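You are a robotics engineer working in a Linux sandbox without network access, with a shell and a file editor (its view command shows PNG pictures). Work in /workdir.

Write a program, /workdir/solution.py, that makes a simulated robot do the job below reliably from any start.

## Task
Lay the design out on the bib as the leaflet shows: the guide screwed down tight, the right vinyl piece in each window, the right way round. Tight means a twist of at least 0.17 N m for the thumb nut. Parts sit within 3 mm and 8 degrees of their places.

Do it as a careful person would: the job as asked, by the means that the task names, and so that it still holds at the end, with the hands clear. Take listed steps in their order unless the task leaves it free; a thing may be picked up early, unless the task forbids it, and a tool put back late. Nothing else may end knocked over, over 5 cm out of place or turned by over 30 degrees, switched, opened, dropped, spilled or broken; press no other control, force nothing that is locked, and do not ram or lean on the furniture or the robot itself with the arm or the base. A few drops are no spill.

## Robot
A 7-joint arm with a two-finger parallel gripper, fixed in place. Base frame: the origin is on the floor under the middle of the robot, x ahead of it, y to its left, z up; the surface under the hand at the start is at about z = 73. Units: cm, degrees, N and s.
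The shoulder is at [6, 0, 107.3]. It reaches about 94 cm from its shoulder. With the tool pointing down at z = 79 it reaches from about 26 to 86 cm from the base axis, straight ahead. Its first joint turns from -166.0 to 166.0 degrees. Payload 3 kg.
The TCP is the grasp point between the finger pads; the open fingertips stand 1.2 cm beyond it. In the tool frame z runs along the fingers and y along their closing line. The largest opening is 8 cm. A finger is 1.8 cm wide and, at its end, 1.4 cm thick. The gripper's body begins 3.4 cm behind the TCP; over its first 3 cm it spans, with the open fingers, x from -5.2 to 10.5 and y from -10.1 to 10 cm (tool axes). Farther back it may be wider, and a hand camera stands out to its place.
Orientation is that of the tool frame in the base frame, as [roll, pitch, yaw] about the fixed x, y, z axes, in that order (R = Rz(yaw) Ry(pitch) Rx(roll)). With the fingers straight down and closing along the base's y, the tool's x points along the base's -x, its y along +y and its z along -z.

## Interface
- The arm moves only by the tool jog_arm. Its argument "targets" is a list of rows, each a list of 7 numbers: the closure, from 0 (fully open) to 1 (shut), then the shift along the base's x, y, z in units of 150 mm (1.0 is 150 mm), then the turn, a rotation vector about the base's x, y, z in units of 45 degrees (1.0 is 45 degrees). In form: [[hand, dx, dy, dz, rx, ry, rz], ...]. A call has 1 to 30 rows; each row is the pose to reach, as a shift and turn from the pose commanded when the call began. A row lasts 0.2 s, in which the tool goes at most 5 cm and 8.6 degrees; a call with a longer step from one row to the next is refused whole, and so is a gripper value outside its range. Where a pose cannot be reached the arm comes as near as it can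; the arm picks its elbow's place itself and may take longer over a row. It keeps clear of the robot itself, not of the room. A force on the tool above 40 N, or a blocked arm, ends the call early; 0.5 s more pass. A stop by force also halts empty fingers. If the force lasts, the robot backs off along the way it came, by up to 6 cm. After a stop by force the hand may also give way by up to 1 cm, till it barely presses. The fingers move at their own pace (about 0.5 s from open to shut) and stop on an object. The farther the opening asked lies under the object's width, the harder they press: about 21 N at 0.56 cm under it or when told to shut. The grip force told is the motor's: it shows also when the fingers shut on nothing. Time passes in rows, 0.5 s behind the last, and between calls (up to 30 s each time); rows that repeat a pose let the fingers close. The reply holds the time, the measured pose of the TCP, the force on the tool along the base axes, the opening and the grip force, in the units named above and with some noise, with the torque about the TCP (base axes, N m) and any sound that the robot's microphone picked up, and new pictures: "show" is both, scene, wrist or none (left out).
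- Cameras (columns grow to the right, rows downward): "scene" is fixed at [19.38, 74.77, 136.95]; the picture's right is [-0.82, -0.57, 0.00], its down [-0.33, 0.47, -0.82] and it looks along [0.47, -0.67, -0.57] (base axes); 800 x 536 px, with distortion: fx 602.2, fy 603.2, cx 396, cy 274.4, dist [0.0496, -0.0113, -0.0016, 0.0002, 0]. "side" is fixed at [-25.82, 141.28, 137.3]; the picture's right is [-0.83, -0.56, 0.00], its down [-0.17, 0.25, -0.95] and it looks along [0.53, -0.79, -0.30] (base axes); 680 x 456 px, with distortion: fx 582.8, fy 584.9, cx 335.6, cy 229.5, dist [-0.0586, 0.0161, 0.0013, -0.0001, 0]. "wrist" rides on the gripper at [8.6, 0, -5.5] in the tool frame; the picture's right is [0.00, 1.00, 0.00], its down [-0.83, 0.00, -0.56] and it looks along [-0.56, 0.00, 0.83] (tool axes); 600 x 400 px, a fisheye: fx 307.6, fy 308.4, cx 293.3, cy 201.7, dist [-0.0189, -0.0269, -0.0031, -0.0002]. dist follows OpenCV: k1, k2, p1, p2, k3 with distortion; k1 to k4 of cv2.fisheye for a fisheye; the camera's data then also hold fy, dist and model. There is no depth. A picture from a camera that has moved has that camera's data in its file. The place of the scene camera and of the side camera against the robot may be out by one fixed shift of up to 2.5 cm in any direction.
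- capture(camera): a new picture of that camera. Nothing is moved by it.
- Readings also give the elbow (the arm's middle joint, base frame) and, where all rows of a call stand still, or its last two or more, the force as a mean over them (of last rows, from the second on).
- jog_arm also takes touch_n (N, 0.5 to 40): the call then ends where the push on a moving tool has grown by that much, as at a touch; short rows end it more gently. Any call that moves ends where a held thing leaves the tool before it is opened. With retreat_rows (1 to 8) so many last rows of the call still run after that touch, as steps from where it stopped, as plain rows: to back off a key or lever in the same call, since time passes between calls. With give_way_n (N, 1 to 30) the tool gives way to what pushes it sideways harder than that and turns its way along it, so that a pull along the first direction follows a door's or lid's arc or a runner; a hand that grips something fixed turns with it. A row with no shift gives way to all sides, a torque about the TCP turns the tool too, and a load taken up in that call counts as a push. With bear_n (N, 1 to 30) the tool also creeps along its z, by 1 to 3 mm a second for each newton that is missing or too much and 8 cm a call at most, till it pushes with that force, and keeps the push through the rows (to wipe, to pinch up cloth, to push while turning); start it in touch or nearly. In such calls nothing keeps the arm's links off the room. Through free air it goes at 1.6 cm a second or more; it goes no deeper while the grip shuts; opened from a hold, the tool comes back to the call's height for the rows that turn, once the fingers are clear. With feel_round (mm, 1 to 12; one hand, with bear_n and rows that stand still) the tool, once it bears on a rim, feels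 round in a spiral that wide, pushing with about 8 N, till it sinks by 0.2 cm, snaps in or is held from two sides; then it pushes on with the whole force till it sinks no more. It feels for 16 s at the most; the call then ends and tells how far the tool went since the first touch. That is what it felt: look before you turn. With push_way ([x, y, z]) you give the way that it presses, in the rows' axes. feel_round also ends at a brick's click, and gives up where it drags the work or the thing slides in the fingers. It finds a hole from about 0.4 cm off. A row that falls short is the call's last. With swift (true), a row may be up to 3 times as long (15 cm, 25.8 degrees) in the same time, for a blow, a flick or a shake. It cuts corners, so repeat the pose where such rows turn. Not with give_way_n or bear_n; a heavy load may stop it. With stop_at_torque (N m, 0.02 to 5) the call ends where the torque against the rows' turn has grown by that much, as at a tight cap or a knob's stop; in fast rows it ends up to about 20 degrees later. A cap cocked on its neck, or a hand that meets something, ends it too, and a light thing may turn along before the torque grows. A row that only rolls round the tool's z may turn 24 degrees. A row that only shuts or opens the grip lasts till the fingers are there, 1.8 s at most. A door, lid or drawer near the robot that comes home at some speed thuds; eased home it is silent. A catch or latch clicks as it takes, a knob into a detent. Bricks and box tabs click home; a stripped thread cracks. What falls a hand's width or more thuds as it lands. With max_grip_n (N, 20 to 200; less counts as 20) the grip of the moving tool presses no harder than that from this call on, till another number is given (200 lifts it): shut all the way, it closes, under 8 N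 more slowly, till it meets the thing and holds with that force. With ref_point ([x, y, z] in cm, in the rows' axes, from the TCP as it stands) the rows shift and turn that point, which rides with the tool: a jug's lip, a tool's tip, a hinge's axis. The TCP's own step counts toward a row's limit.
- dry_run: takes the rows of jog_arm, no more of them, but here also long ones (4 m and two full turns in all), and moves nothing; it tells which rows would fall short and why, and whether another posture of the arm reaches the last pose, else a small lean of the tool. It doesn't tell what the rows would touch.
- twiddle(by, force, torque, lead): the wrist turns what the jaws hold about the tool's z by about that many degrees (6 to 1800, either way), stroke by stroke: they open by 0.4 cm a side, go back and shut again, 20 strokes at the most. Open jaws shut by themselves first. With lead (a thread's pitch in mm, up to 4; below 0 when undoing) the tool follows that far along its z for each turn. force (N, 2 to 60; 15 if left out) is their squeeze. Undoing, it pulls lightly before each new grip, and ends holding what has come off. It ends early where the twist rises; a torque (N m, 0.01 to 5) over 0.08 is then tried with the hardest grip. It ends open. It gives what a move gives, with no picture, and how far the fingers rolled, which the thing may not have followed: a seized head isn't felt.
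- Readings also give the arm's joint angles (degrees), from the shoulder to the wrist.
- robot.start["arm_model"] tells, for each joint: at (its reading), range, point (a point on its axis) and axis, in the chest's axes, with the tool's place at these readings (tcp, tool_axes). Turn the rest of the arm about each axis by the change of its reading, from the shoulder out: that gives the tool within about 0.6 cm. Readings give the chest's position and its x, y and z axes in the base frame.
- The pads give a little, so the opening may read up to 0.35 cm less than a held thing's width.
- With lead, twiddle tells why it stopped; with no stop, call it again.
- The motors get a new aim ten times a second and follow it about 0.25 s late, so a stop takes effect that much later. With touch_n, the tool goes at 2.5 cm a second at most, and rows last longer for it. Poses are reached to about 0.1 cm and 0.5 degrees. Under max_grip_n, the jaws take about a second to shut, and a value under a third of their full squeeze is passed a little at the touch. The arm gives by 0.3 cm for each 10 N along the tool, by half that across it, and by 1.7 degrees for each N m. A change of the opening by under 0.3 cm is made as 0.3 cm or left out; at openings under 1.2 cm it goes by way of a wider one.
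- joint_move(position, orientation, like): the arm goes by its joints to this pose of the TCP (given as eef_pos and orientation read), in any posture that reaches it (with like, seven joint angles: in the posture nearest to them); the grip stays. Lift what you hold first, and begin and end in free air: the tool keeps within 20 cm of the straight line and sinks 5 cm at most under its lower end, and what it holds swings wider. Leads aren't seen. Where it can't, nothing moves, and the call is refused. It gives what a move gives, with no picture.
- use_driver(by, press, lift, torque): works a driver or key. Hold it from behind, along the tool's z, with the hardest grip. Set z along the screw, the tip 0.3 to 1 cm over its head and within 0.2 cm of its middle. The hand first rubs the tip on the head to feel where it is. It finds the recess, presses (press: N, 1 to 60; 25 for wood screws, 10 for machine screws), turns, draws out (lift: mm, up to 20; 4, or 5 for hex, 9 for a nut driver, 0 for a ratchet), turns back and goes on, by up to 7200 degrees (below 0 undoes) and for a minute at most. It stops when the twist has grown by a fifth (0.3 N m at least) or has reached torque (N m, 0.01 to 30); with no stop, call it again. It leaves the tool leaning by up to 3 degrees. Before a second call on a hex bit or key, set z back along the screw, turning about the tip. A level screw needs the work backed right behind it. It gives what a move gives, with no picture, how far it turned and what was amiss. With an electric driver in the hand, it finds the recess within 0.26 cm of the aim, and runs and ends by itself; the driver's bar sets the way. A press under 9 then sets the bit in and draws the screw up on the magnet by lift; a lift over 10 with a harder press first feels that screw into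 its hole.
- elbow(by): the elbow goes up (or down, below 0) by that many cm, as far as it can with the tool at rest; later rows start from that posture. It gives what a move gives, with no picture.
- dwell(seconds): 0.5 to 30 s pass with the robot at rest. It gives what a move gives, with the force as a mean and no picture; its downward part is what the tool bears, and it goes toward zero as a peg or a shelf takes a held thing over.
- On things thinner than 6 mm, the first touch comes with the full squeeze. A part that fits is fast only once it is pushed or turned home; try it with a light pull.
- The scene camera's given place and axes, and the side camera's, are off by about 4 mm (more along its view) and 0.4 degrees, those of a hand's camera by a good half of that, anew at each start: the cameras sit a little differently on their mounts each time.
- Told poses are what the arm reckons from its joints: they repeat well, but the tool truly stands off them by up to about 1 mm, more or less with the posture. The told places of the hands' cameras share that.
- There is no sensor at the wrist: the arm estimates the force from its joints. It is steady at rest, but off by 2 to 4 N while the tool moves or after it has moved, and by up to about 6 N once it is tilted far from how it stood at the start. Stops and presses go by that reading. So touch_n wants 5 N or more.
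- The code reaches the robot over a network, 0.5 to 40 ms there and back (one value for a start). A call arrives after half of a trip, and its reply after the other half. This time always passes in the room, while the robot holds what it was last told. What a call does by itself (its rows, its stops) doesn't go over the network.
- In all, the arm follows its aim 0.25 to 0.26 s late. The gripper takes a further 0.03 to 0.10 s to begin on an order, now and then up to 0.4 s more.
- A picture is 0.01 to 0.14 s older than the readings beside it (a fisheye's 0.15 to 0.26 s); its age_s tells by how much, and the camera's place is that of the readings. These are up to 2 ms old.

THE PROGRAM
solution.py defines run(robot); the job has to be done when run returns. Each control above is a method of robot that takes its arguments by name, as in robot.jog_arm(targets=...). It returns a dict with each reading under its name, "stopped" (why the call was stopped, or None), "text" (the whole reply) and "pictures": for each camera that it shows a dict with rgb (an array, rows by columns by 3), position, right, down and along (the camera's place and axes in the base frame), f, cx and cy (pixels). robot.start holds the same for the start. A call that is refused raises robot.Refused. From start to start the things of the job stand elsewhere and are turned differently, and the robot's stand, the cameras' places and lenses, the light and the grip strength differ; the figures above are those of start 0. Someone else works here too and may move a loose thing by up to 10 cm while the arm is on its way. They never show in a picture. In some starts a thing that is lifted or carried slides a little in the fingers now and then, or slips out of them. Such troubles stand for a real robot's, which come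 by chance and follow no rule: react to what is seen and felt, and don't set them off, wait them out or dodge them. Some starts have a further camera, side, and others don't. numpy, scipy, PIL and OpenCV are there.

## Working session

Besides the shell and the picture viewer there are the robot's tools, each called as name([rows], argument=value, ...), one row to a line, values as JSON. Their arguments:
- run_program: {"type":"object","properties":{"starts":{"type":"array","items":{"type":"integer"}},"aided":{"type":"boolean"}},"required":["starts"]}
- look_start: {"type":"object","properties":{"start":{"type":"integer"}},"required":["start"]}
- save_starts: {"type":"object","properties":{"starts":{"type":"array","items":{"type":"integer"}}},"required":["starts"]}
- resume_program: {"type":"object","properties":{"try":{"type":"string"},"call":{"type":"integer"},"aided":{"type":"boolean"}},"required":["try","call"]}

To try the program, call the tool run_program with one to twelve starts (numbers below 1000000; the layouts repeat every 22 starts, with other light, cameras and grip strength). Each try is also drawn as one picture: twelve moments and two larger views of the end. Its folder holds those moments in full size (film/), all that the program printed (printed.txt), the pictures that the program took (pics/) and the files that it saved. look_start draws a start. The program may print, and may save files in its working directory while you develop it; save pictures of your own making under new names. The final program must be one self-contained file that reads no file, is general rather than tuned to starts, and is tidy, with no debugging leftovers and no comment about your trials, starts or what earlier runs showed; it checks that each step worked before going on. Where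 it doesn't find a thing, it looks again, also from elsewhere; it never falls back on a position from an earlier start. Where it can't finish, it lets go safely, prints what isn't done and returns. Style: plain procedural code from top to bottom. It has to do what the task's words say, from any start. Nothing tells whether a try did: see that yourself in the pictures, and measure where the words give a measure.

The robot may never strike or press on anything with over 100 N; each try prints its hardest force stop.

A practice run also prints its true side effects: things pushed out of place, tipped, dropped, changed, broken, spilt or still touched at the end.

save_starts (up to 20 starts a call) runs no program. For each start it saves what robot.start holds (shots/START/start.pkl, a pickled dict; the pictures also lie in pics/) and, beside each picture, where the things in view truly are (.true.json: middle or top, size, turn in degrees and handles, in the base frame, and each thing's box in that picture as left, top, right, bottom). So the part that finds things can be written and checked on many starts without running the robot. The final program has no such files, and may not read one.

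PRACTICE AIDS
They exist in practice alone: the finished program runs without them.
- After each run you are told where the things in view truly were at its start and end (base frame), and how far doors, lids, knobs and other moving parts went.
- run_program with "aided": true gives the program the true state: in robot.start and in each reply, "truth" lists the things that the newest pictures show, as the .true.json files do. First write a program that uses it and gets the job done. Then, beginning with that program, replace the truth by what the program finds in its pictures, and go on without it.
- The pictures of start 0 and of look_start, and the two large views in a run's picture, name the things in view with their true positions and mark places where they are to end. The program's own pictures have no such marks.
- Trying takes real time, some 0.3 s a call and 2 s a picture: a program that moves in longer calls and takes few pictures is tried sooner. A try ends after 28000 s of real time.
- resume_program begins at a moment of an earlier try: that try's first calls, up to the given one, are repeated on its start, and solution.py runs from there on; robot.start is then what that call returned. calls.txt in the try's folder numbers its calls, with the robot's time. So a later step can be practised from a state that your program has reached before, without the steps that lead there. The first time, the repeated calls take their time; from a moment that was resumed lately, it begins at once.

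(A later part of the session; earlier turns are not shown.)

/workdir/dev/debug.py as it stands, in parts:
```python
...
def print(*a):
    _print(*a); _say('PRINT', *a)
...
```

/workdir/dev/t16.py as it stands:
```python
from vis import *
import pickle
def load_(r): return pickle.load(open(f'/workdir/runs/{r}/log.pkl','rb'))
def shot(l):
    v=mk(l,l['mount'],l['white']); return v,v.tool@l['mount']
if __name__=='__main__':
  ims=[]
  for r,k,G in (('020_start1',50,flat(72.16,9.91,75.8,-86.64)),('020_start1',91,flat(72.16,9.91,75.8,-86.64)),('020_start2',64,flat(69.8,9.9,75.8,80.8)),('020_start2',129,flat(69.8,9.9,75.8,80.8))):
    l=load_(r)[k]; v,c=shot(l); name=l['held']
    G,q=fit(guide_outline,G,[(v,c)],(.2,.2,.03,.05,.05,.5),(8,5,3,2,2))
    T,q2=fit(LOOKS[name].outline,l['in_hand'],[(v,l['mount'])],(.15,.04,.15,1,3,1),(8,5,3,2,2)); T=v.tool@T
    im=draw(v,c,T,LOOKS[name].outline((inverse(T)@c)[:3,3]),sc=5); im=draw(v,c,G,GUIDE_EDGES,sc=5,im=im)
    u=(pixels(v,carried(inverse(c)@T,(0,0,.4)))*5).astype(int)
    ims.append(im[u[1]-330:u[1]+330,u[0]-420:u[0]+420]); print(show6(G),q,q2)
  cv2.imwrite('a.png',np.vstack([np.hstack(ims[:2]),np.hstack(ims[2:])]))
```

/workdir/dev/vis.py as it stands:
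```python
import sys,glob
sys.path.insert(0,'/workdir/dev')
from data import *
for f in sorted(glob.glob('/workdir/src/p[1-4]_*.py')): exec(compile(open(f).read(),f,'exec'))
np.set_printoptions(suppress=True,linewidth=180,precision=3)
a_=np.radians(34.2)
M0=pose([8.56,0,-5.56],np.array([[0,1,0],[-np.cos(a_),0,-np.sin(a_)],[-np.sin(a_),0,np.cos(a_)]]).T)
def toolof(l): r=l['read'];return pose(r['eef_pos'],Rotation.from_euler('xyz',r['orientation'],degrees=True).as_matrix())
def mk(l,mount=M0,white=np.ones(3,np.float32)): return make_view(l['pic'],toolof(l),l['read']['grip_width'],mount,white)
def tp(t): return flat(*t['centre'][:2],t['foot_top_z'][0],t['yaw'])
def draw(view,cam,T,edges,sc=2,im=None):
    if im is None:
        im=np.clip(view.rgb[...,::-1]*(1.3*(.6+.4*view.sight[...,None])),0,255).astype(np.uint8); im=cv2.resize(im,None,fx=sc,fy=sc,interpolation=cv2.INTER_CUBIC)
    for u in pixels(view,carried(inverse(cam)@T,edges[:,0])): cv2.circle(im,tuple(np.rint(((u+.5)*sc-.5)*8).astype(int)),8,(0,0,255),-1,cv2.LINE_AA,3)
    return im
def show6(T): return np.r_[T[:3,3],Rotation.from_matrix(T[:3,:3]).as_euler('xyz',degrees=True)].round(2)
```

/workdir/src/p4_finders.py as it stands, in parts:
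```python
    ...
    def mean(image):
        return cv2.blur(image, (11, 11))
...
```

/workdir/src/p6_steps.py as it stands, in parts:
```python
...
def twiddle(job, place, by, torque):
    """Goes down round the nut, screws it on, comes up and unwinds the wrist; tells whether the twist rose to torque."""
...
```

```bash
cd /workdir && cat > dev/seg.py <<'EOF'
import sys,re
r,a,b=sys.argv[1],int(sys.argv[2]),int(sys.argv[3]); k=-1; n=0
for l in open(f'/workdir/runs/{r}/trace.txt'):
    if l.startswith('#'): k=int(l[1:].split()[0]); n=0
    if a<=k<=b:
        if 'check_hold 1' in l:
            n+=1
            if n>2: continue
        print(re.sub(r'\s+',' ',l.strip()).replace('lay_piece>','').replace('[ ','[')[:190])
EOF
python dev/seg.py 034_start122 121 131; echo; python dev/seg.py 034_start139 97 106; echo; python dev/seg.py 034_start146 29 38;  echo; python dev/seg.py 034_start151 29 43
```

```text
#121 call 492 pick_up>find>look_at [78.13 -24.79 84.22 180. -9.9 161.5 ] w 8.01 q3 -18.8
fit piece measure 1 q 0.99 [80.41 -25.39 73.54 -0.28 0.31 79.19] d [-0.19 0.05 0.24] [-0.35 -0.22 -0.81]
RESEMBLES diamond True
PLAN diamond (180, 0, 0)
#122 call 496 pick_up [78.72 -25.04 81.58 -179.9 0.1 79.1 ] w 0.92 q3 -31.1
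fit piece measure 1 q 1.00 [80.4 -25.37 73.53 0.16 -0.4 79.01] d [-0.01 0.02 -0. ] [0.77 0.3 -0.18]
fit piece pick_up 2 q 0.99 [80.41 -25.38 73.52 -0.09 -0.08 79.12] d [-0.01 0.01 -0.02] [0.41 0.11 -0.07]
#123 call 499 pick_up [78.65 -25.02 78.1 -179.9 0.1 79.1 ] w 0.92 q3 -29.8
fit piece measure 1 q 0.97 [80.41 -25.37 73.55 0.06 -0.09 79.21] d [0. 0.01 0.03] [0.05 0.15 0.09]
fit piece pick_up 2 q 0.99 [80.41 -25.34 73.58 0.29 -0.41 79. ] d [0. 0.04 0.06] [0.4 0.31 -0.12]
creep DOWN [0.05 0.02 0.01] [-0.08 0.12 0.1 ] [0.71, -0.77, 1.02]
#124 call 504 pick_up>check_hold [78.77 -24.99 77.06 -179.9 0.1 79.1 ] w 0.02 q3 -29.3
fit piece check_hold 1 q 1.00 [-0.02 1.74 2.08 -179.94 -0.01 0.15] d [0.01 0.01 0.02] [0.16 -0.11 0.05]
fit piece check_hold 1 q 1.00 [-0.06 1.75 2.12 -179.99 -0.29 0.11] d [-0.04 0.02 0.06] [0.11 -0.39 0. ]
PRINT Mishap: the diamond is not in the fingers.
POSTURE joint_move [0.2, 12.4, -19.4, 124.3, 6.1, 43.9, -49.1]
#125 call 513 pick_up>find>look_at [81.17 -24.49 85.11 -179.9 -4.9 -139.1 ] w 7.99 q3 0.7
fit piece measure 1 q 0.95 [80.42 -25.36 73.6 1.09 0.76 78.35] d [-0.06 -0.1 0.3 ] [-0.54 1.21 -1.66]
RESEMBLES diamond True
PLAN diamond (180, 0, 0)
#126 call 517 pick_up [78.75 -25.03 81.65 180. 0.1 78.4 ] w 0.88 q3 -18.0
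fit piece measure 1 q 0.98 [80.46 -25.33 73.52 0.13 -0.11 77.83] d [0.04 0.03 -0.07] [0.65 -1.12 -0.51]
fit piece pick_up 2 q 0.96 [80.46 -25.34 73.51 0.21 0.14 77.91] d [0.03 0.02 -0.09] [0.42 -0.99 -0.43]
#127 call 520 pick_up [78.74 -25. 78.08 180. 0.1 77.9 ] w 0.88 q3 -17.4
fit piece measure 1 q 1.00 [80.46 -25.32 73.56 0.05 -0.45 77.76] d [0.01 0.02 0.05] [0.54 -0.28 -0.15]
fit piece pick_up 2 q 1.00 [80.46 -25.3 73.58 0.24 -0.5 77.71] d [0.01 0.04 0.07] [0.64 -0.11 -0.2 ]
creep DOWN [-0.01 -0.01 0.03] [-0.1 0.02 -0.31] [0.27, 0.68, -0.42]
#128 call 525 pick_up>check_hold [78.74 -24.96 77.1 180. 0.1 77.4 ] w 0.02 q3 -17.2
fit piece check_hold 1 q 1.00 [0.03 1.74 2.09 -179.96 0.03 -0.11] d [0. 0.01 0.01] [0.04 -0.07 0.2 ]
fit piece check_hold 1 q 1.00 [-0.03 1.75 2.14 179.95 -0.29 -0.03] d [-0.05 0.02 0.06] [-0.05 -0.39 0.28]
#129 call 529 put>check_hold [58.06 -0.1 79.81 -179.9 -0.2 -172.4 ] w 0.02 q3 2.3
fit piece check_hold 1 q 0.92 [0.03 1.74 2.09 -179.96 0.04 0.05] d [-0. 0. 0.] [-0. 0.01 0.15]
fit piece check_hold 1 q 0.92 [-0.03 1.75 2.14 179.95 -0.39 0.02] d [-0.06 0.01 0.05] [-0.09 -0.42 0.13]
creep [0.03 -0.01 0. ] [-0.17 0.22 -0.12] [0.45, 1.12, 0.43]
#130 call 531 put>check_hold [58.13 -0.13 78.33 -179.9 -0.2 -172.4 ] w 0.02 q3 2.1
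fit piece check_hold 1 q 1.00 [0.03 1.73 2.09 -179.94 -0.09 0.07] d [-0. -0. 0.] [0.02 -0.12 0.17]
fit piece check_hold 1 q 1.00 [-0. 1.74 2.12 -179.95 -0.35 0.13] d [-0.03 0. 0.03] [0.02 -0.38 0.23]
fit guide remeasure_guide 1 q 0.90 [61.82 -0.99 75.8 0.02 0.02 -172.29] d [-0. 0. 0.02] [-0.02 -0.02 0.03]
creep [0. -0.01 -0.02] [0.18 -0.26 0.33] [0.87, 0.77, -0.04]
!! call 533 put>creep>creep stopped in row 5: the force on the tool changed by as much a [0.04 -0.03 0.45] None w 0.02 [-27.1 37.1]
creep DOWN STOP [0.04 -0.03 0.45] [-0.13 -0.21 0.33] None
creep [0.01 0.02 -0.02] [-0.01 0.1 -0.1 ] [-0.4, -1.22, -0.19]
creep [0.02 -0. 0.03] [-0.14 -0.11 0.23] [-0.81, -0.59, -0.28]
#131 call 536 put>check_hold [58.13 -0.12 78.37 -179.9 0. -172. ] w 0.02 q3 2.2
fit piece check_hold 1 q 1.00 [0.03 1.74 2.09 -179.93 -0.08 0.06] d [-0. -0. 0.] [0.03 -0.12 0.17]
fit piece check_hold 1 q 1.00 [-0.01 1.74 2.13 -179.96 -0.43 0.07] d [-0.04 0.01 0.04] [0. -0.46 0.18]
fit guide remeasure_guide 1 q 0.91 [61.78 -0.97 75.81 -0.01 -0. -172.37] d [-0.04 0.02 0.01] [0.01 0. -0.08]
creep [-0.06 0.04 -0.03] [0.2 0.25 -0.19] [-0.36, -1.29, -0.58]
creep DOWN [0.02 -0.06 0.03] [-0.16 -0.1 -0.09] [-0.66, -0.16, 1.07]

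#97 call 402 inspect>look_at [57.1 1.83 83.24 179.9 -3.9 -177.8 ] w 7.96 q3 -19.9
fit guide remeasure_guide 2 q 0.94 [60.89 5.75 75.78 -0.07 -0.02 -161.8 ] d [0.02 0. -0.04] [0.06 0.04 0.02]
fit piece measure 3 q 0.88 [54.59 1.73 75.35 -0.56 0.16 -162.18] d [-0.06 0.03 -0.02] [0.58 0.02 -0.38]
LIES Y True
== lay_piece ('flower',) call 402 clock 1093.4
#98 call 406 pick_up>find>look_at [74.94 -27.39 83.7 -179.8 -9.8 158.3 ] w 7.96 q3 -22.9
fit piece measure 1 q 0.94 [72.58 -26.42 73.5 0.68 1.2 24.81] d [-0.08 0.02 0.2 ] [0.17 1.37 4.8 ]
RESEMBLES flower True
PLAN flower (0, 0, 0)
#99 call 410 pick_up [71.85 -24.87 81.6 -179.8 0.2 -155.3 ] w 0.9 q3 -16.4
fit piece measure 1 q 0.96 [72.58 -26.39 73.49 0.17 0.22 25. ] d [0. 0.03 -0.01] [-0.05 -1.11 0.2 ]
fit piece pick_up 2 q 0.97 [72.57 -26.41 73.52 0.11 0.42 24.89] d [-0.01 0.01 0.02] [-0.19 -0.95 0.09]
#100 call 413 pick_up [71.81 -24.85 78.15 -179.8 0.2 -155.3 ] w 0.9 q3 -15.3
fit piece measure 1 q 0.99 [72.54 -26.38 73.52 -0.11 0.28 24.84] d [-0.03 0.03 -0. ] [-0.13 -0.22 -0.05]
fit piece pick_up 2 q 0.98 [72.58 -26.37 73.47 -0.34 0.1 24.77] d [0.01 0.03 -0.05] [-0.28 -0.48 -0.11]
creep DOWN [-0.04 0.01 -0.01] [-0.1 -0.27 -0.07] [0.3, 1.0, 0.31]
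PRINT Mishap: the flower is not in the fingers.
#101 call 422 pick_up>find>look_at [73.78 -25.32 84.59 179.8 -5. -141.7 ] w 8.0 q3 -15.3
fit piece measure 1 q 1.00 [72.55 -26.4 73.46 0.04 -0.17 24.94] d [-0.01 -0.07 0.16] [0.1 -0.14 4.94]
RESEMBLES flower True
PLAN flower (0, 0, 0)
#102 call 426 pick_up [71.84 -24.86 81.46 -179.9 0.1 -155.2 ] w 0.97 q3 -14.6
fit piece measure 1 q 0.94 [72.56 -26.44 73.46 -0.08 0.32 24.99] d [0.01 -0.04 -0. ] [-0.32 0.39 0.06]
fit piece pick_up 2 q 0.97 [72.53 -26.43 73.51 0.05 0.56 25.05] d [-0.02 -0.03 0.05] [-0.3 0.67 0.12]
#103 call 429 pick_up [71.82 -24.88 78.06 -179.9 0.1 -155.2 ] w 0.97 q3 -13.6
fit piece measure 1 q 0.99 [72.5 -26.43 73.53 -0.14 -0.01 25.06] d [-0.03 0.01 0.01] [0.06 -0.6 0.01]
fit piece pick_up 2 q 0.97 [72.53 -26.43 73.5 -0.32 0.12 24.89] d [-0. 0. -0.02] [-0.15 -0.56 -0.16]
creep DOWN [-0.01 -0.01 -0.01] [-0.05 -0.13 -0.09] [0.3, 1.06, 0.71]
#104 call 434 pick_up>check_hold [71.82 -24.91 77.07 -179.9 0.1 -155.2 ] w 0.04 q3 -14.4
fit piece check_hold 1 q 1.00 [-0.02 -1.73 2.04 -179.93 0.2 179.91] d [-0. 0. -0.] [0.03 -0.3 -0. ]
fit piece check_hold 1 q 1.00 [-0.02 -1.73 2.04 -179.87 0.42 179.9 ] d [-0.01 0. -0.01] [-0.03 -0.52 -0.01]
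#105 call 438 put>check_hold [63.94 8.14 79.8 179.8 -0.5 18.1 ] w 0.04 q3 18.8
fit piece check_hold 1 q 0.97 [-0.03 -1.73 2.04 -179.86 0.07 179.86] d [-0.01 -0. -0. ] [-0.07 0.13 -0.05]
fit piece check_hold 1 q 0.97 [-0.06 -1.74 2.07 -179.93 0.17 179.92] d [-0.04 -0.01 0.03] [-0. 0.03 0.01]
creep [-0.01 -0.06 0.01] [-0.19 -0.51 0.04] [0.47, 0.91, 0.35]
#106 call 440 put>check_hold [63.89 8.12 78.27 179.8 -0.5 18.1 ] w 0.04 q3 18.0
fit piece check_hold 1 q 0.95 [-0.02 -1.72 2.04 -179.89 0.36 179.92] d [-0. 0. 0.] [-0.05 -0.16 0.01]
fit piece check_hold 1 q 0.95 [-0.05 -1.73 2.07 -179.86 0.71 179.98] d [-0.03 -0. 0.03] [-0.07 -0.51 0.07]
fit guide remeasure_guide 1 q 0.88 [60.88 5.73 75.79 0.01 0.01 -161.81] d [-0. -0.02 0.01] [-0.01 -0.01 -0. ]
creep [-0.04 0.04 -0.01] [0.19 0.02 -0.02] [0.69, 0.66, 0.59]
creep DOWN [0.06 -0.01 0.03] [-0.03 0.37 -0.02] [1.14, 1.34, -0.09]

#29 call 112 fasten>pick_up>find>look_at [75.64 31.11 84.03 -179.8 -9.7 -155.8 ] w 8.0 q3 5.2
fit nut_o measure 1 q 0.71 [73.92 30.22 73.28 2.23 -4.72 -0.08] d [0.19 0.03 -0.02] [2.23 -4.72 0.01]
PLAN nut (60, 0, 0)
#30 call 116 fasten>pick_up [73.89 30.22 80.88 -179.9 -0.1 -119.7 ] w 3.3 q3 10.9
fit nut_o measure 1 q 0.97 [73.75 30.15 73.57 1.2 -1.36 0.09] d [-0.17 -0.07 0.29] [-1.03 3.36 0.12]
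fit nut_o pick_up 2 q 0.83 [73.78 30.18 73.54 1.7 -2.52 0.33] d [-0.14 -0.05 0.26] [-0.54 2.2 0.38]
#31 call 119 fasten>pick_up [73.75 30.2 77.68 -179.9 -0.1 -119.7 ] w 3.3 q3 10.5
fit nut_o measure 1 q 0.95 [73.73 30.13 73.58 1.02 -0.8 0.41] d [-0.05 -0.05 0.04] [-0.68 1.72 0.06]
fit nut_o pick_up 2 q 0.97 [73.75 30.16 73.55 1.24 -1.16 0.53] d [-0.03 -0.02 0.01] [-0.47 1.36 0.18]
creep DOWN [-0.02 0.04 0.01] [-0.01 -0.22 -0.13] [-0.69, -0.76, -0.38]
PRINT Mishap: the nut is not in the fingers.
#32 call 128 fasten>find_stud>inspect>look_at [45.93 -0.7 83.88 180. -4.1 -37.9 ] w 8.0 q3 22.4
#33 call 130 fasten>find_stud>inspect>look_at [49.37 -0.41 83.9 -179.7 -3.8 -137.8 ] w 8.0 q3 11.6
fit guide remeasure_guide 2 q 0.97 [58.95 1.59 75.78 0.05 0.02 -11.93] d [-0. 0. 0.01] [0.05 0.01 0.02]
fit jig_o find_stud 2 q 0.77 [58.64 0.3 73.08 -0.01 0.01 -11.89] d [-0.02 -0.01 0.01] [-0. 0.01 0.02]
fit nut_o find_stud 2 q 0.18 [47.66 -1.92 75.87 -0.18 -0.13 -11.93] d [-0.07 0.08 -0.22] [-0.2 -0.09 0. ]
#34 call 134 fasten>pick_up>find>look_at [73.8 31.45 84.93 -179.7 -5. -96.3 ] w 8.0 q3 18.8
fit nut_o measure 1 q 0.79 [73.83 30.12 73.6 2.07 -0.16 0.03] d [-0.03 0. 0.3 ] [2.07 -0.16 0.03]
PLAN nut (80, 0, 0)
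#35 call 138 fasten>pick_up [73.85 30.11 81.18 -179.9 0. -99.9 ] w 3.28 q3 19.5
fit nut_o measure 1 q 0.97 [73.81 30.07 73.6 1.03 -0.23 0.02] d [-0.01 -0.05 -0.01] [-1.03 -0.07 -0.01]
fit nut_o pick_up 2 q 0.88 [73.82 30.14 73.52 1.79 -0.15 0.03] d [-0. 0.02 -0.08] [-0.27 0.01 -0. ]
#36 call 141 fasten>pick_up [73.85 30.13 77.62 -179.9 0. -99.9 ] w 3.28 q3 18.6
fit nut_o measure 1 q 0.92 [73.83 30.05 73.58 0.73 -0.2 0.02] d [0. -0.09 0.06] [-1.06 -0.05 -0.01]
fit nut_o pick_up 2 q 0.95 [73.83 30.09 73.55 1.1 -0.3 -0.03] d [0. -0.04 0.02] [-0.69 -0.14 -0.06]
creep DOWN [-0. 0.03 0.05] [-0.02 -0.1 0.13] [0.8, 0.19, -0.29]
#37 call 146 fasten>pick_up>check_hold [73.8 30.13 76.61 -179.9 0. -100.4 ] w 2.4 q3 18.2
fit nut_o check_hold 1 q 0.82 [0.02 0.01 1.63 -179.8 -0.05 -100.37] d [-0.01 0.01 -0.01] [0.01 -0.19 0. ]
fit nut_o check_hold 1 q 0.85 [-0.05 0.01 1.67 -178.62 0.15 -100.37] d [-0.08 0.01 0.03] [-0. -1.38 0. ]
#38 call 150 fasten>put>check_hold [47.81 -2.01 80.77 179.7 -0.1 -142.7 ] w 2.4 q3 13.0
fit nut_o check_hold 1 q 0.76 [0.02 0.02 1.63 179.97 -0.1 -100.37] d [-0. 0. -0.] [-0.01 0.24 -0. ]
fit nut_o check_hold 1 q 0.78 [0.07 0.02 1.6 179.44 -0.19 -100.37] d [0.05 0. -0.03] [-0. 0.78 -0. ]
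creep [0.06 -0.03 -0.06] [0.22 0.36 -0.39] [-0.45, -2.36, -0.68]

#29 call 106 fasten>pick_up>find>look_at [71.87 30.13 83.9 -179.9 -10.2 -155.6 ] w 7.96 q3 -11.4
fit nut_o measure 1 q 0.78 [69.78 29.24 73.39 1.42 -4.46 -0.07] d [0.05 0.08 0.09] [1.42 -4.46 -0.01]
PLAN nut (60, 0, 0)
#30 call 110 fasten>pick_up [69.75 29.28 80.98 179.9 0. -120.3 ] w 3.3 q3 -5.9
fit nut_o measure 1 q 0.95 [69.61 29.19 73.6 0.34 -1.12 -0.01] d [-0.17 -0.06 0.21] [-1.07 3.34 0. ]
fit nut_o pick_up 2 q 0.83 [69.65 29.21 73.58 0.52 -2.43 -0.19] d [-0.12 -0.04 0.19] [-0.9 2.04 -0.18]
#31 call 113 fasten>pick_up [69.65 29.22 77.67 179.9 0. -120.3 ] w 3.3 q3 -5.4
fit nut_o measure 1 q 0.94 [69.59 29.14 73.63 0.13 -0.55 -0.18] d [-0.07 -0.06 0.05] [-0.38 1.88 0. ]
fit nut_o pick_up 2 q 0.95 [69.61 29.19 73.59 0.42 -0.87 -0.1 ] d [-0.05 -0.02 0.01] [-0.09 1.56 0.09]
creep DOWN [-0.04 -0.02 -0.02] [-0.14 -0.04 0.1 ] [-0.96, -0.83, 1.57]
PRINT Mishap: the nut is not in the fingers.
#32 call 122 fasten>find_stud>inspect>look_at [61.69 15.41 83.84 -179.8 -4.1 -21. ] w 8.01 q3 9.4
#33 call 124 fasten>find_stud>inspect>look_at [65.29 16.62 83.81 -180. -4.1 -121. ] w 8.01 q3 -8.7
fit guide remeasure_guide 2 q 0.99 [69.2 4.01 75.82 -0.04 0. -93.29] d [0.01 0.01 0.01] [0.01 0.04 0.01]
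fit jig_o find_stud 2 q 0.83 [67.96 4.13 73.1 -0.01 0.01 -93.13] d [0.03 0.02 0. ] [0. 0. 0.01]
fit nut_o find_stud 2 q 0.23 [63.98 14.58 76.09 0.28 0.41 -93.29] d [-0.04 0.03 -0.05] [0.39 -0.31 -0. ]
#34 call 128 fasten>pick_up>find>look_at [69.78 30.73 84.75 -179.9 -5. -95.3 ] w 8.01 q3 -2.0
fit nut_o measure 1 q 0.86 [65.42 28.39 73.65 0.55 -0.39 -0. ] d [0.13 -0.13 0.35] [0.55 -0.39 0. ]
PLAN nut (60, 0, 0)
#35 call 132 fasten>pick_up [65.34 28.34 81.24 -179.8 0.1 -119.9 ] w 3.33 q3 -5.0
fit nut_o measure 1 q 0.94 [65.36 28.36 73.63 0.46 -0.39 -0. ] d [-0.06 -0.03 -0.02] [-0.09 -0. -0. ]
fit nut_o pick_up 2 q 0.92 [65.39 28.43 73.54 0.91 -0.45 0.01] d [-0.03 0.04 -0.11] [0.35 -0.06 0.02]
#36 call 135 fasten>pick_up [65.34 28.43 77.65 -179.8 0.1 -119.9 ] w 3.33 q3 -4.4
fit nut_o measure 1 q 0.94 [65.36 28.37 73.61 0.67 -0.26 0.02] d [-0.03 -0.06 0.07] [-0.24 0.19 0. ]
fit nut_o pick_up 2 q 0.94 [65.36 28.37 73.61 0.67 -0.37 0.01] d [-0.03 -0.05 0.07] [-0.24 0.08 -0. ]
creep DOWN [-0.02 -0.05 -0.04] [-0.35 0.2 0.09] [1.35, -0.66, 0.32]
#37 call 140 fasten>pick_up>check_hold [65.37 28.31 76.67 -180. -0.4 -119.9 ] w 2.36 q3 -4.2
fit nut_o check_hold 1 q 0.88 [-0.06 0.01 1.58 -179.61 0.28 -119.91] d [0. 0.01 0. ] [0.05 -0.08 0. ]
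fit nut_o check_hold 1 q 0.88 [-0.08 0.01 1.59 -179.42 0.43 -119.91] d [-0.02 0.01 0.02] [0.08 -0.32 0. ]
#38 call 143 fasten>put>check_hold [64.01 14.54 80.84 179.6 -0.3 -123.4 ] w 2.36 q3 -6.9
fit nut_o check_hold 1 q 0.80 [-0.06 0.01 1.58 -179.49 0.31 -119.91] d [-0. 0. -0.] [-0.04 -0.12 -0. ]
fit nut_o check_hold 1 q 0.84 [-0.1 0.02 1.6 -178.97 0.54 -119.91] d [-0.04 0. 0.02] [-0.09 -0.68 -0. ]
creep [-0. 0. 0.] [0.41 0.08 -0.2 ] [-1.19, 0.46, -0.49]
#39 call 145 fasten>put>check_hold [64.01 14.52 79.33 179.7 -0.3 -123.4 ] w 2.36 q3 -6.5
fit nut_o check_hold 1 q 0.82 [-0.06 0.01 1.58 -179.55 0.35 -119.91] d [0. -0. 0.] [0.02 -0.08 0. ]
fit nut_o check_hold 1 q 0.92 [-0.14 0.01 1.63 -178.51 0.93 -119.9 ] d [-0.09 -0. 0.05] [0.01 -1.28 0. ]
fit guide remeasure_guide 1 q 0.99 [69.18 4.02 75.81 0.06 0.01 -93.38] d [-0.02 0.01 -0.01] [0.01 -0.06 -0.09]
creep [0.01 -0.02 0.01] [-0.04 -0.18 -0.11] [-0.08, 0.42, -0.85]
!! call 147 fasten>put>creep>creep stopped in row 7: the force on the tool changed by as much a [0.03 -0.03 0.59] None w 2.36 [-19.5 2.5]
creep DOWN STOP [0.03 -0.03 0.59] [-0.04 -0.18 -0.11] None
creep [-0.04 0.06 -0.03] [0. 0. 0.] [0.78, 1.26, 0.57]
creep [0.01 -0. 0.03] [0.01 0.26 0.29] [1.15, 0.51, 0.33]
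#40 call 150 fasten>put>check_hold [64.01 14.53 79.35 179.7 -0.7 -123. ] w 2.36 q3 -6.5
fit nut_o check_hold 1 q 0.83 [-0.06 0.01 1.58 -179.65 0.25 -119.91] d [-0. -0.01 0. ] [-0.01 0.05 -0. ]
fit nut_o check_hold 1 q 0.88 [-0.15 0.01 1.64 -178.69 0.82 -119.9 ] d [-0.09 -0.01 0.06] [0.01 -1.07 0. ]
fit guide remeasure_guide 1 q 0.99 [69.19 4.01 75.83 0.04 0.01 -93.4 ] d [0.01 -0.01 0.02] [0.01 -0.04 -0.02]
creep [0.01 0.03 0.01] [0.14 -0.02 0.01] [0.4, 0.05, -0.1]
!! call 152 fasten>put>creep>creep stopped in row 7: the force on the tool changed by as much a [-0.01 -0.03 0.59] None w 2.36 [-19.5 2.5]
creep DOWN STOP [-0.01 -0.03 0.59] [0.14 -0.02 0.01] None
creep [0. -0.02 -0.05] [0. 0. 0.] [-0.96, -0.07, 1.08]
creep [-0.02 0.01 0.01] [-0.47 0.14 0.01] [-1.31, 0.04, 1.06]
#41 call 155 fasten>put>check_hold [63.99 14.54 79.35 -179.9 -0.9 -123.3 ] w 2.36 q3 -6.9
fit nut_o check_hold 1 q 0.81 [-0.06 0.01 1.58 -179.73 0.21 -119.91] d [-0. -0. 0.] [-0.01 0.14 0. ]
fit nut_o check_hold 1 q 0.85 [-0.08 0.01 1.6 -179.67 0.24 -119.91] d [-0.03 -0. 0.02] [-0.01 0.07 -0. ]
fit guide remeasure_guide 1 q 1.00 [69.2 3.99 75.81 0.03 0.03 -93.33] d [0.01 -0.02 -0.02] [0.03 -0.03 0.07]
creep [0.03 0.06 0.02] [0.06 0.02 -0.06] [-1.08, -0.3, 1.45]
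!! call 157 fasten>put>creep>creep stopped in row 9: the force on the tool changed by as much a [-0.03 -0.02 0.02] None w 2.36 [-19.6 2.4]
creep DOWN STOP [-0.03 -0.02 0.02] [0.06 0.02 -0.06] None
#42 call 163 fasten>find_stud>inspect>look_at [61.78 15.48 83.85 179.7 -3.9 -21.1 ] w 8.01 q3 10.2
#43 call 165 fasten>find_stud>inspect>look_at [65.32 16.61 83.89 -180. -3.9 -121.1 ] w 8.01 q3 -8.0
fit guide remeasure_guide 2 q 0.96 [69.16 4.02 75.8 -0. 0.02 -93.27] d [-0.04 0.03 -0.01] [0.02 -0. 0.06]
fit jig_o find_stud 2 q 0.80 [67.91 4.16 73.09 -0.01 0.01 -93.1 ] d [-0.05 0.04 -0.01] [0. 0. 0.03]
fit nut_o find_stud 2 q 0.91 [63.96 14.55 76.4 -0.09 0.23 -93.26] d [-0.01 -0.04 0.29] [0.23 0.07 0. ]
creep DOWN [0.03 0.01 0.01] [0.05 0.09 -0.1 ] [-0.94, 0.15, 1.3]
TW [1080.0, None, [63.96, 14.52, 77.45], [41.3, 40.4, -26.2, 113.9, 31.5, 32.4, 115.2], 3.79]
TW after (1800, 0.19) False [16.4, 33.6, -2.3, 115.7, 3.0, 30.9, -24.6]
creep DOWN [0.01 0.02 0.03] [-0.14 0.02 0. ] [-1.35, 1.69, 0.23]
TW [1060.0, None, [63.97, 14.57, 77.5], [39.9, 40.0, -25.0, 113.8, 30.2, 32.6, 118.3], 3.81]
TW after (1800, 0.19) False [19.5, 33.8, -5.2, 115.7, 5.1, 30.9, -23.9]
creep DOWN [0.01 -0.02 0.12] [-0.28 0.05 0. ] [-1.89, 0.63, 0.34]
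TW [37.0, 'the twist at the wrist rose to the torque asked for', [63.95, 14.51, 77.83], [14.9, 35.8, -0.8, 115.3, 0.9, 29.1, -35.9], 3.86]
TW after (1800, 0.19) True [13.0, 33.2, 1.0, 115.9, -1.3, 31.1, -43.6]
creep DOWN [0.03 -0.01 0.12] [-0.17 0.1 0.1 ] [-0.22, -1.0, -0.01]
TW [60.0, None, [64.02, 14.54, 77.7], [19.7, 36.2, -5.4, 114.9, 6.0, 29.4, 11.4], 3.83]
TW after (60, 0.26) False [8.5, 33.5, 5.5, 115.7, -6.4, 31.3, -37.0]
```

```bash
cd /workdir && cat > dev/tw.py <<'EOF'
import sys,re,glob
for pat in sys.argv[1:]:
  for f in sorted(glob.glob(f'/workdir/runs/{pat}/trace.txt')):
    out=[]
    for l in open(f):
        if l.startswith('== fasten'): out.append('|')
        if l.startswith('  TW ['):
            v=eval(l[5:]); out.append('%d%s'%(v[0],'' if v[1] is None else 'T' if 'rose to the torque' in v[1] else '('+v[1][:60]+')'))
        m=re.match(r'\s+fit nut_o find_stud 2 q (\S+) \[(.*?)\]',l)
        if m and float(m[1])>.55: out.append('z%.2f'%(float(m[2].split()[2])-gz))
        m=re.match(r'\s+fit guide remeasure_guide . q (\S+) \[(.*?)\]',l)
        if m: gz=float(m[2].split()[2])
    print(f.split('/')[-2][-3:],' '.join(out))
EOF
python dev/tw.py '03[234]_*'
```

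```text
t10 | z0.64 1080 1050 76T 60 z0.00 | z0.57 1080 1060 21T 60 z0.01
t15 | z0.64 1080 1060 22T 60 z0.02 | z0.58 1080 1060 21T 60 z-0.01
rt9 | z0.63 1080 1050 48T 17T z0.00 | z0.63 1090 1060 28T 60 z0.01
110 | z0.62 1080 1060 32T 60 z0.02 | z0.57 1080 1060 32T 60 z-0.01
111 | z0.60 1080 1050 32T 60 z0.01 | z0.62 1080 1050 42T 60 z0.01
114 | z0.60 1090 1050 165T 60 z-0.01 | z0.61 1070 1050 42T 60 z0.03
115 | z0.58 1080 1050 42T 47T z0.01 | z0.66 1090 1060 21T 60 z0.03
116 | z0.62 1090 1060 129T 60 z0.00 | z0.56 1070 1050 41T 60 z-0.06
117 | z0.62 1070 1060 31T 60 z0.01 | z0.63 1090 1060 11T 11T z-0.01
118 | z0.64 1080 1050 41T 60 z0.00 | z0.58 1080 1060 22T 60 z-0.01
122 | z0.61 1070 1060 31T 48T z0.02 | z0.59 1090 1060 38T 21T z0.01
123 | z0.60 1240 900T 60 z0.01 | z0.61 1090 1134 81T 60 z0.03
128 | z0.65 1080 1050 42T 60 z0.05 | z0.59 1090 1060 22T 60 z0.04
122 | z0.61 1070 1050 42T 48T z0.00 | z0.61 1090 1060 12T 60 z0.02
134 | z0.60 1070 1050 92T 60 z-0.02 | z0.57 1060 1050 64T 60 z-0.05
139 | z0.63 1080 1050 32T 60 z-0.02 | z0.64 1090 1060 22T 60 z0.07
140 | z0.63 1080 1050 42T 60 z-0.01 | z0.62 1080 1060 22T 60 z0.01
143 | z0.64 1070 1060 42T 60 z0.06 | z0.61 1080 1060 48T 60 z-0.02
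146 | z0.63 1090 1060 71T 60 z0.00 | z0.58 1080 1050 32T 60 z0.01
148 | z0.60 1080 1050 112T 60 z0.02 | z0.56 1080 1060 109T 60 z-0.02
149 | z0.61 1060 1050 121T 60 z-0.01 | z0.62 1090 1050 31T 60 z0.00
150 | z0.61 1080 1050 32T 60 z0.02 | z0.60 1090 1060 21T 60 z0.02
151 | z0.60 1080 1060 37T 60 z0.01 | z0.61 1080 1060 22T 60 z0.04
152 | z0.61 1080 1050 32T 60 z0.05 | z0.62 1070 1060 101T 60 z0.01
153 | z0.65 1090 1050 22T 60 z0.04 | z0.64 1060 1050 42T 60 z0.04
```

```bash
cd /workdir && grep -l twiddle dev/*.py; grep -n "twiddle" runs/034_start151/calls.txt | cut -c1-200; sed -n 168,182p runs/034_start151/calls.txt | cut -c1-160; grep -rn "twist\|torque" runs/01[0-6]*/printed.txt | cut -c1-220 | head -30
```

```text
dev/debug.py
dev/x4.py
dev/x6.py
170:170 374.1 s twiddle
174:174 448.9 s twiddle
178:178 476.7 s twiddle
182:182 497.8 s twiddle
250:250 690.5 s twiddle
254:254 763.8 s twiddle
258:258 789.2 s twiddle
262:262 809.1 s twiddle
168 306.9 s jog_arm
169 311.6 s jog_arm
170 374.1 s twiddle
171 378.2 s jog_arm
172 383.9 s jog_arm
173 387.6 s jog_arm
174 448.9 s twiddle
175 453.0 s jog_arm
176 458.7 s jog_arm
177 462.4 s jog_arm
178 476.7 s twiddle
179 480.8 s jog_arm
180 486.5 s jog_arm
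181 490.6 s jog_arm
182 497.8 s twiddle
runs/010_start0/printed.txt:2:0.05 18.0 2 the twist at the wrist rose to the torque asked for 208.5 [63.57, 13.72, 77.26] [179.8, 0.3, 155.0] [] [('press', [67.8, 3.4, 75.0], -91.0), ('thumb', [63.6, 13.7, 76.5], 49.0)]
runs/010_start0/printed.txt:3:0.1 2.0 2 the twist at the wrist rose to the torque asked for 219.1 [63.55, 13.73, 77.25] [179.9, 0.2, 150.3] [] [('press', [67.8, 3.4, 75.0], -91.0), ('thumb', [63.6, 13.7, 76.5], 44.0)]
runs/010_start0/printed.txt:4:0.15 2.0 2 the twist at the wrist rose to the torque asked for 230.2 [63.53, 13.74, 77.25] [179.9, 0.2, 141.8] [] [('press', [67.8, 3.4, 75.0], -91.0), ('thumb', [63.6, 13.7, 76.5], 37.0)]
runs/010_start0/printed.txt:5:0.2 1.0 2 the twist at the wrist rose to the torque asked for 241.5 [63.57, 13.71, 77.26] [180.0, 0.2, 135.8] [] [('press', [67.8, 3.4, 75.0], -91.0), ('thumb', [63.6, 13.7, 76.5], 33.0)]
runs/010_start0/printed.txt:6:0.25 63.0 3 the twist at the wrist rose to the torque asked for 262.1 [63.53, 13.7, 77.27] [-180.0, 0.1, 103.7] [] [('press', [67.8, 3.4, 75.0], -91.0), ('thumb', [63.5, 13.7, 76.5], 32.0)]
```

```bash
cd /workdir && cat dev/x6.py | head -60; cat runs/010_start0/printed.txt | cut -c1-260; cat runs/011_*/printed.txt | cut -c1-260 | head -30
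```

```text
def run(robot):
    init(robot); S['hand']=0.5
    def nut():
        c=robot.capture(camera='wrist')
        return [(t['name'][:5],t['centre'],t['yaw']) for t in c['truth'] if 'pressing' in t['name'] or ('nut' in t['name'] and t['centre'][2]>76)]
    print(nut())
    for tq in (0.05,0.1,0.15,0.2,0.25,0.3,0.35,0.4,0.5,0.8):
        S['r']=r=robot.twiddle(by=120,force=30,torque=tq,lead=1.0)
        print(tq,r['fingers rolled'],r['strokes'],r['stopped'],r['clock'],r['eef_pos'],r['orientation'],[k for k in r if k not in robot.start and k not in ('fingers rolled','strokes','mean force')],nut())
    print(r['text'])
[('press', [67.8, 3.4, 75.0], -91.0), ('thumb', [63.6, 13.7, 76.5], 74.0)]
0.05 18.0 2 the twist at the wrist rose to the torque asked for 208.5 [63.57, 13.72, 77.26] [179.8, 0.3, 155.0] [] [('press', [67.8, 3.4, 75.0], -91.0), ('thumb', [63.6, 13.7, 76.5], 49.0)]
0.1 2.0 2 the twist at the wrist rose to the torque asked for 219.1 [63.55, 13.73, 77.25] [179.9, 0.2, 150.3] [] [('press', [67.8, 3.4, 75.0], -91.0), ('thumb', [63.6, 13.7, 76.5], 44.0)]
0.15 2.0 2 the twist at the wrist rose to the torque asked for 230.2 [63.53, 13.74, 77.25] [179.9, 0.2, 141.8] [] [('press', [67.8, 3.4, 75.0], -91.0), ('thumb', [63.6, 13.7, 76.5], 37.0)]
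0.2 1.0 2 the twist at the wrist rose to the torque asked for 241.5 [63.57, 13.71, 77.26] [180.0, 0.2, 135.8] [] [('press', [67.8, 3.4, 75.0], -91.0), ('thumb', [63.6, 13.7, 76.5], 33.0)]
0.25 63.0 3 the twist at the wrist rose to the torque asked for 262.1 [63.53, 13.7, 77.27] [-180.0, 0.1, 103.7] [] [('press', [67.8, 3.4, 75.0], -91.0), ('thumb', [63.5, 13.7, 76.5], 32.0)]
0.3 120.0 2 None 278.0 [63.51, 13.72, 77.31] [-179.9, -0.2, 104.2] [] [('press', [67.8, 3.4, 75.0], -91.0), ('thumb', [63.5, 13.7, 76.5], 31.0)]
0.35 120.0 2 None 293.9 [63.52, 13.7, 77.3] [-179.9, -0.2, 103.8] [] [('press', [67.8, 3.4, 75.0], -91.0), ('thumb', [63.5, 13.7, 76.5], 30.0)]
0.4 120.0 2 None 308.9 [63.51, 13.8, 77.31] [-179.8, -0.2, 103.9] [] [('press', [67.8, 3.4, 75.0], -91.0), ('thumb', [63.5, 13.7, 76.5], 30.0)]
0.5 120.0 2 None 323.1 [63.54, 13.7, 77.36] [-180.0, -0.4, 104.2] [] [('press', [67.8, 3.4, 75.0], -91.0), ('thumb', [63.5, 13.7, 76.5], 30.0)]
0.8 120.0 2 None 337.6 [63.47, 13.74, 77.34] [179.9, -0.3, 104.2] [] [('press', [67.8, 3.4, 75.0], -91.0), ('thumb', [63.5, 13.7, 76.5], 29.0)]
clock: 337.6
eef_pos: [63.47, 13.74, 77.34]
orientation: [179.9, -0.3, 104.2]
ft_force: [0.4, -1.1, 1.0]
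mean force: [0.45, -0.45, 1.31]
moment: [0.16, 0.23, -0.11]
grip_width: 3.78
finger_force: 0.1
joint angles: [28.2, 36.7, -13.9, 116.2, 17.9, 28.9, 77.0]
elbow: [29.31, 10.2, 127.82]
chest position: [-0.0, -0.0, 107.3]
chest axes: [[1.0, 0.0, 0.0], [0.0, 1.0, 0.0], [0.0, 0.0, 1.0]]
fingers rolled: 120.0
strokes: 2
grip 0 eef_pos: [63.54, 13.75, 77.33] | orientation: [-179.6, 0.4, -103.2] | mean force: [-1.06, 1.96, 0.54] | moment: [-0.1, -0.1, 0.07] | grip_width: 2.38 | finger_force: 21.0
grip 0 eef_pos: [63.54, 13.75, 77.33] | orientation: [-179.6, 0.4, -103.1] | mean force: [-1.02, 1.93, 0.62] | moment: [-0.15, -0.2, -0.03] | grip_width: 2.38 | finger_force: 20.7
grip 4 eef_pos: [63.54, 13.74, 77.33] | orientation: [-179.6, 0.4, -103.2] | mean force: [-1.08, 1.94, 0.35] | moment: [-0.13, -0.08, -0.03] | grip_width: 3.98 | finger_force: 0.1
go [63.54 13.74 85.33] eef_pos: [63.54, 13.76, 85.31] | orientation: [-179.7, 0.3, -103.2] | mean force: [-1.68, -1.13, 1.81] | moment: [0.29, -0.04, 0.0] | grip_width: 3.98 | finger_force: 0.0
go [ 43.26 -13.32  83.  ] eef_pos: [43.21, -13.26, 82.99] | orientation: [-179.8, 0.0, -133.9] | mean force: [-1.92, 0.4, 1.71] | moment: [-0.05, 0.02, -0.06] | grip_width: 1.58 | finger_force: 0.0
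fine [ 43.26 -13.32  75.  ] eef_pos: [43.33, -13.34, 74.99] | orientation: [-180.0, -0.1, -133.9] | mean force: [-2.34, -1.16, 2.75] | moment: [0.14, -0.1, 0.01] | grip_width: 1.58 | finger_force: 0.0
   TRUTH vinyl letter [42.0, -12.1, 74.0] -134.0 0 [73.0, 75.0]
grip 0 eef_pos: [43.33, -13.34, 74.99] | orientation: [-180.0, -0.1, -133.9] | mean force: [-2.36, -1.18, 2.77] | moment: [0.15, -0.1, 0.02] | grip_width: 0.06 | finger_force: 21.3
go [ 43.26 -13.32  76.  ] eef_pos: [43.17, -13.3, 76.04] | orientation: [-180.0, -0.1, -133.9] | mean force: [-2.63, -0.16, 0.82] | moment: [0.13, -0.22, -0.07] | grip_width: 0.06 | finger_force: 20.8
   TRUTH vinyl letter [41.9, -12.1, 75.1] -134.0 1 [74.0, 76.1]
go [ 43.26 -13.32  82.  ] eef_pos: [43.24, -13.29, 82.03] | orientation: [-179.9, 0.4, -133.9] | mean force: [-1.36, 0.57, 1.38] | moment: [0.03, 0.0, 0.13] | grip_width: 0.06 | finger_force: 21.1
go [72.78  3.3  81.34] eef_pos: [72.75, 3.29, 81.34] | orientation: [179.7, -0.1, -91.5] | mean force: [-1.21, 0.3, 0.93] | moment: [0.15, 0.05, 0.06] | grip_width: 0.06 | finger_force: 21.1
   TRUTH vinyl letter [71.0, 3.3, 80.3] -91.0 0 [79.3, 81.3]
fine [72.78  3.3  78.04] eef_pos: [72.81, 3.29, 78.05] | orientation: [-179.9, 0.2, -91.5] | mean force: [-1.6, 1.17, -0.34] | moment: [-0.04, 0.01, 0.03] | grip_width: 0.06 | finger_force: 21.2
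   TRUTH vinyl letter [71.1, 3.3, 77.0] -92.0 0 [76.0, 78.0]
fine [72.78  3.3  77.64] eef_pos: [72.76, 3.28, 77.62] | orientation: [-179.9, 0.2, -91.5] | mean force: [-2.04, 0.29, 0.61] | moment: [0.14, -0.18, -0.12] | grip_width: 0.06 | finger_force: 21.0
   TRUTH vinyl letter [71.0, 3.3, 76.6] -92.0 0 [75.6, 77.6]
fine [72.78  3.3  77.37] eef_pos: [72.78, 3.32, 77.4] | orientation: [-179.9, 0.2, -91.5] | mean force: [-1.67, 0.55, 0.5] | moment: [-0.03, -0.11, 0.09] | grip_width: 0.06 | finger_force: 21.0
   TRUTH vinyl letter [71.0, 3.3, 76.4] -92.0 0 [75.4, 77.4]
grip 0.4 eef_pos: [72.77, 3.32, 77.39] | orientation: [-179.9, 0.2, -91.5] | mean force: [-2.08, 0.33, 0.99] | moment: [-0.05, -0.1, 0.01] | grip_width: 0.31 | finger_force: 0.2
   TRUTH vinyl letter [71.0, 3.3, 76.4] -92.0 0 [75.4, 77.4]
grip 0.7 eef_pos: [72.77, 3.32, 77.39] | orientation: [-179.9, 0.2, -91.5] | mean force: [-1.88, 0.31, 1.11] | moment: [-0.03, -0.11, 0.02] | grip_width: 0.62 | finger_force: 0.0
   TRUTH vinyl letter [71.0, 3.3, 76.4] -92.0 0 [75.4, 77.4]
go [72.78  3.3  80.34] eef_pos: [72.81, 3.29, 80.29] | orientation: [-179.9, 0.2, -91.5] | mean force: [-1.34, -1.25, 0.46] | moment: [0.13, 0.04, -0.03] | grip_width: 0.62 | finger_force: 0.0
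   TRUTH vinyl letter [71.0, 3.3, 76.4] -92.0 0 [75.4, 77.4]
grip 8 eef_pos: [72.82, 3.29, 80.29] | orientation: [179.7, -0.1, -91.5] | mean force: [-2.08, -1.33, 1.09] | moment: [0.1, -0.04, -0.02] | grip_width: 8.0 | finger_force: 0.1
go [66.83  3.44 82.34] eef_pos: [66.84, 3.42, 82.4] | orientation: [-179.9, 0.0, 178.6] | mean force: [-0.23, 0.23, 0.89] | moment: [0.03, 0.03, -0.08] | grip_width: 8.0 | finger_force: 0.0
   TRUTH vinyl letter [71.0, 3.3, 76.4] -92.0 0 [75.4, 77.4]
```

```bash
cd /workdir/dev && cat > t32.py <<'EOF'
from t16 import *
for r in sorted(glob.glob('/workdir/runs/03[234]_*')):
    r=r.split('/')[-1]; L=load_(r)
    f=[l['read']['finger_force'] for l in L if l['held']=='nut']; w=[l['read']['grip_width'] for l in L if l['held']=='nut']
    ys=[]
    for l in L:
        if 'find_stud' in l['tag'] and l['truth']:
            ys.append([t['yaw'] for t in l['truth'] if 'nut' in t['name'] and t['centre'][2]>76])
    print(r[-3:],round(np.mean(f),1),round(np.mean(w),2),ys[1::2])
EOF
python t32.py
```

```text
t10 31.0 2.38 [[], [79.0], [69.0], [69.0], [109.0, 70.0], [102.0, 70.0]]
t15 38.9 2.39 [[], [150.0], [141.0], [141.0], [75.0, 141.0], [68.0, 141.0]]
rt9 38.1 2.36 [[], [-175.0], [175.0], [175.0], [175.0, -143.0], [175.0, -150.0]]
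110 37.9 2.33 [[], [-46.0], [-56.0], [-56.0], [22.0, -56.0], [14.0, -56.0]]
111 25.0 2.4 [[], [90.0], [80.0], [80.0], [90.0, 80.0], [82.0, 80.0]]
114 34.8 2.36 [[], [96.0], [84.0], [84.0], [84.0], [-141.0, 84.0], [-150.0, 84.0]]
115 31.0 2.38 [[], [], [-78.0], [-88.0], [-88.0], [-112.0, -88.0], [-120.0, -88.0]]
116 35.8 2.37 [[], [87.0], [76.0], [76.0], [76.0, 134.0], [76.0, 126.0]]
117 34.0 2.39 [[], [90.0], [79.0], [79.0], [79.0, 84.0], [79.0, 75.0]]
118 30.0 2.39 [[], [-77.0], [-86.0], [-86.0], [66.0, -86.0], [58.0, -86.0]]
122 32.8 2.36 [[], [128.0], [118.0], [118.0], [118.0, 86.0], [118.0, 78.0]]
123 20.9 2.41 [[], [-80.0], [-91.0], [-91.0], [90.0, -91.0], [79.0, -91.0]]
128 19.9 2.41 [[], [87.0], [77.0], [77.0], [78.0, 177.0], [78.0, 171.0]]
122 32.9 2.39 [[], [123.0], [114.0], [114.0], [114.0], [114.0, -12.0], [114.0, -21.0]]
134 37.9 2.38 [[], [37.0], [26.0], [26.0], [26.0], [-178.0, 26.0], [176.0, 26.0]]
139 42.0 2.37 [[], [89.0], [78.0], [78.0], [78.0, 65.0], [78.0, 57.0]]
140 22.9 2.41 [[], [], [-43.0], [-48.0], [-48.0], [74.0, -48.0], [69.0, -48.0]]
143 32.3 2.41 [[], [-164.0], [-175.0], [-175.0], [174.0, -175.0], [167.0, -175.0]]
146 30.0 2.4 [[], [], [45.0], [32.0], [32.0], [131.0, 32.0], [123.0, 33.0]]
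148 41.0 2.38 [[], [180.0], [168.0], [168.0], [17.0, 168.0], [9.0, 168.0]]
149 24.2 2.39 [[], [95.0], [84.0], [84.0], [18.0, 84.0], [10.0, 84.0]]
150 41.2 2.36 [[], [170.0], [158.0], [158.0], [96.0, 158.0], [87.0, 158.0]]
151 28.9 2.38 [[], [], [103.0], [94.0], [94.0], [94.0, -88.0], [94.0, -96.0]]
152 40.8 2.37 [[], [48.0], [39.0], [39.0], [-162.0, 39.0], [-171.0, 39.0]]
153 35.8 2.39 [[], [177.0], [165.0], [165.0], [-102.0, 165.0], [-110.0, 165.0]]
```

```bash
cd /workdir && grep -n "twiddle" runs/034_start140/calls.txt runs/034_start139/calls.txt | cut -c1-200; cp solution.py /tmp/keep.py; cat > solution.py <<'EOF'
def run(robot):
    def nut():
        c=robot.capture(camera='scene')
        return [(t['name'][:5],t['centre'][2],t['yaw']) for t in c['truth'] if 'pressing' in t['name'] or ('nut' in t['name'] and t['centre'][2]>76)]
    def tw(by,force,tq):
        r=robot.twiddle(by=by,force=force,torque=tq,lead=1.0)
        print(by,force,tq,r['fingers rolled'],r['strokes'],r['stopped'],r['joint angles'][6],nut())
        robot.jog_arm(targets=[[.5,0,0,0,0,0,(r['joint angles'][6]+45)/45*k/22] for k in range(1,23)]+[[.5,0,0,0,0,0,(r['joint angles'][6]+45)/45]]*3)
    print(nut())
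    tw(1800,20,.05)
    for tq in (0.1,0.15,0.17,0.19,0.19): tw(180,20,tq)
    tw(60,20,.26)
    for tq in (0.22,0.24,.26,.3,.35): tw(180,20,tq)
EOF
```

```text
runs/034_start140/calls.txt:149:149 338.0 s twiddle
runs/034_start140/calls.txt:153:153 412.3 s twiddle
runs/034_start140/calls.txt:157:157 439.4 s twiddle
runs/034_start140/calls.txt:161:161 460.3 s twiddle
runs/034_start140/calls.txt:218:218 630.9 s twiddle
runs/034_start140/calls.txt:222:222 706.0 s twiddle
runs/034_start140/calls.txt:226:226 731.7 s twiddle
runs/034_start140/calls.txt:230:230 753.2 s twiddle
runs/034_start139/calls.txt:138:138 321.1 s twiddle
runs/034_start139/calls.txt:142:142 397.7 s twiddle
runs/034_start139/calls.txt:146:146 425.1 s twiddle
runs/034_start139/calls.txt:150:150 454.5 s twiddle
runs/034_start139/calls.txt:204:204 624.7 s twiddle
runs/034_start139/calls.txt:208:208 702.3 s twiddle
runs/034_start139/calls.txt:212:212 729.0 s twiddle
runs/034_start139/calls.txt:216:216 751.6 s twiddle
```

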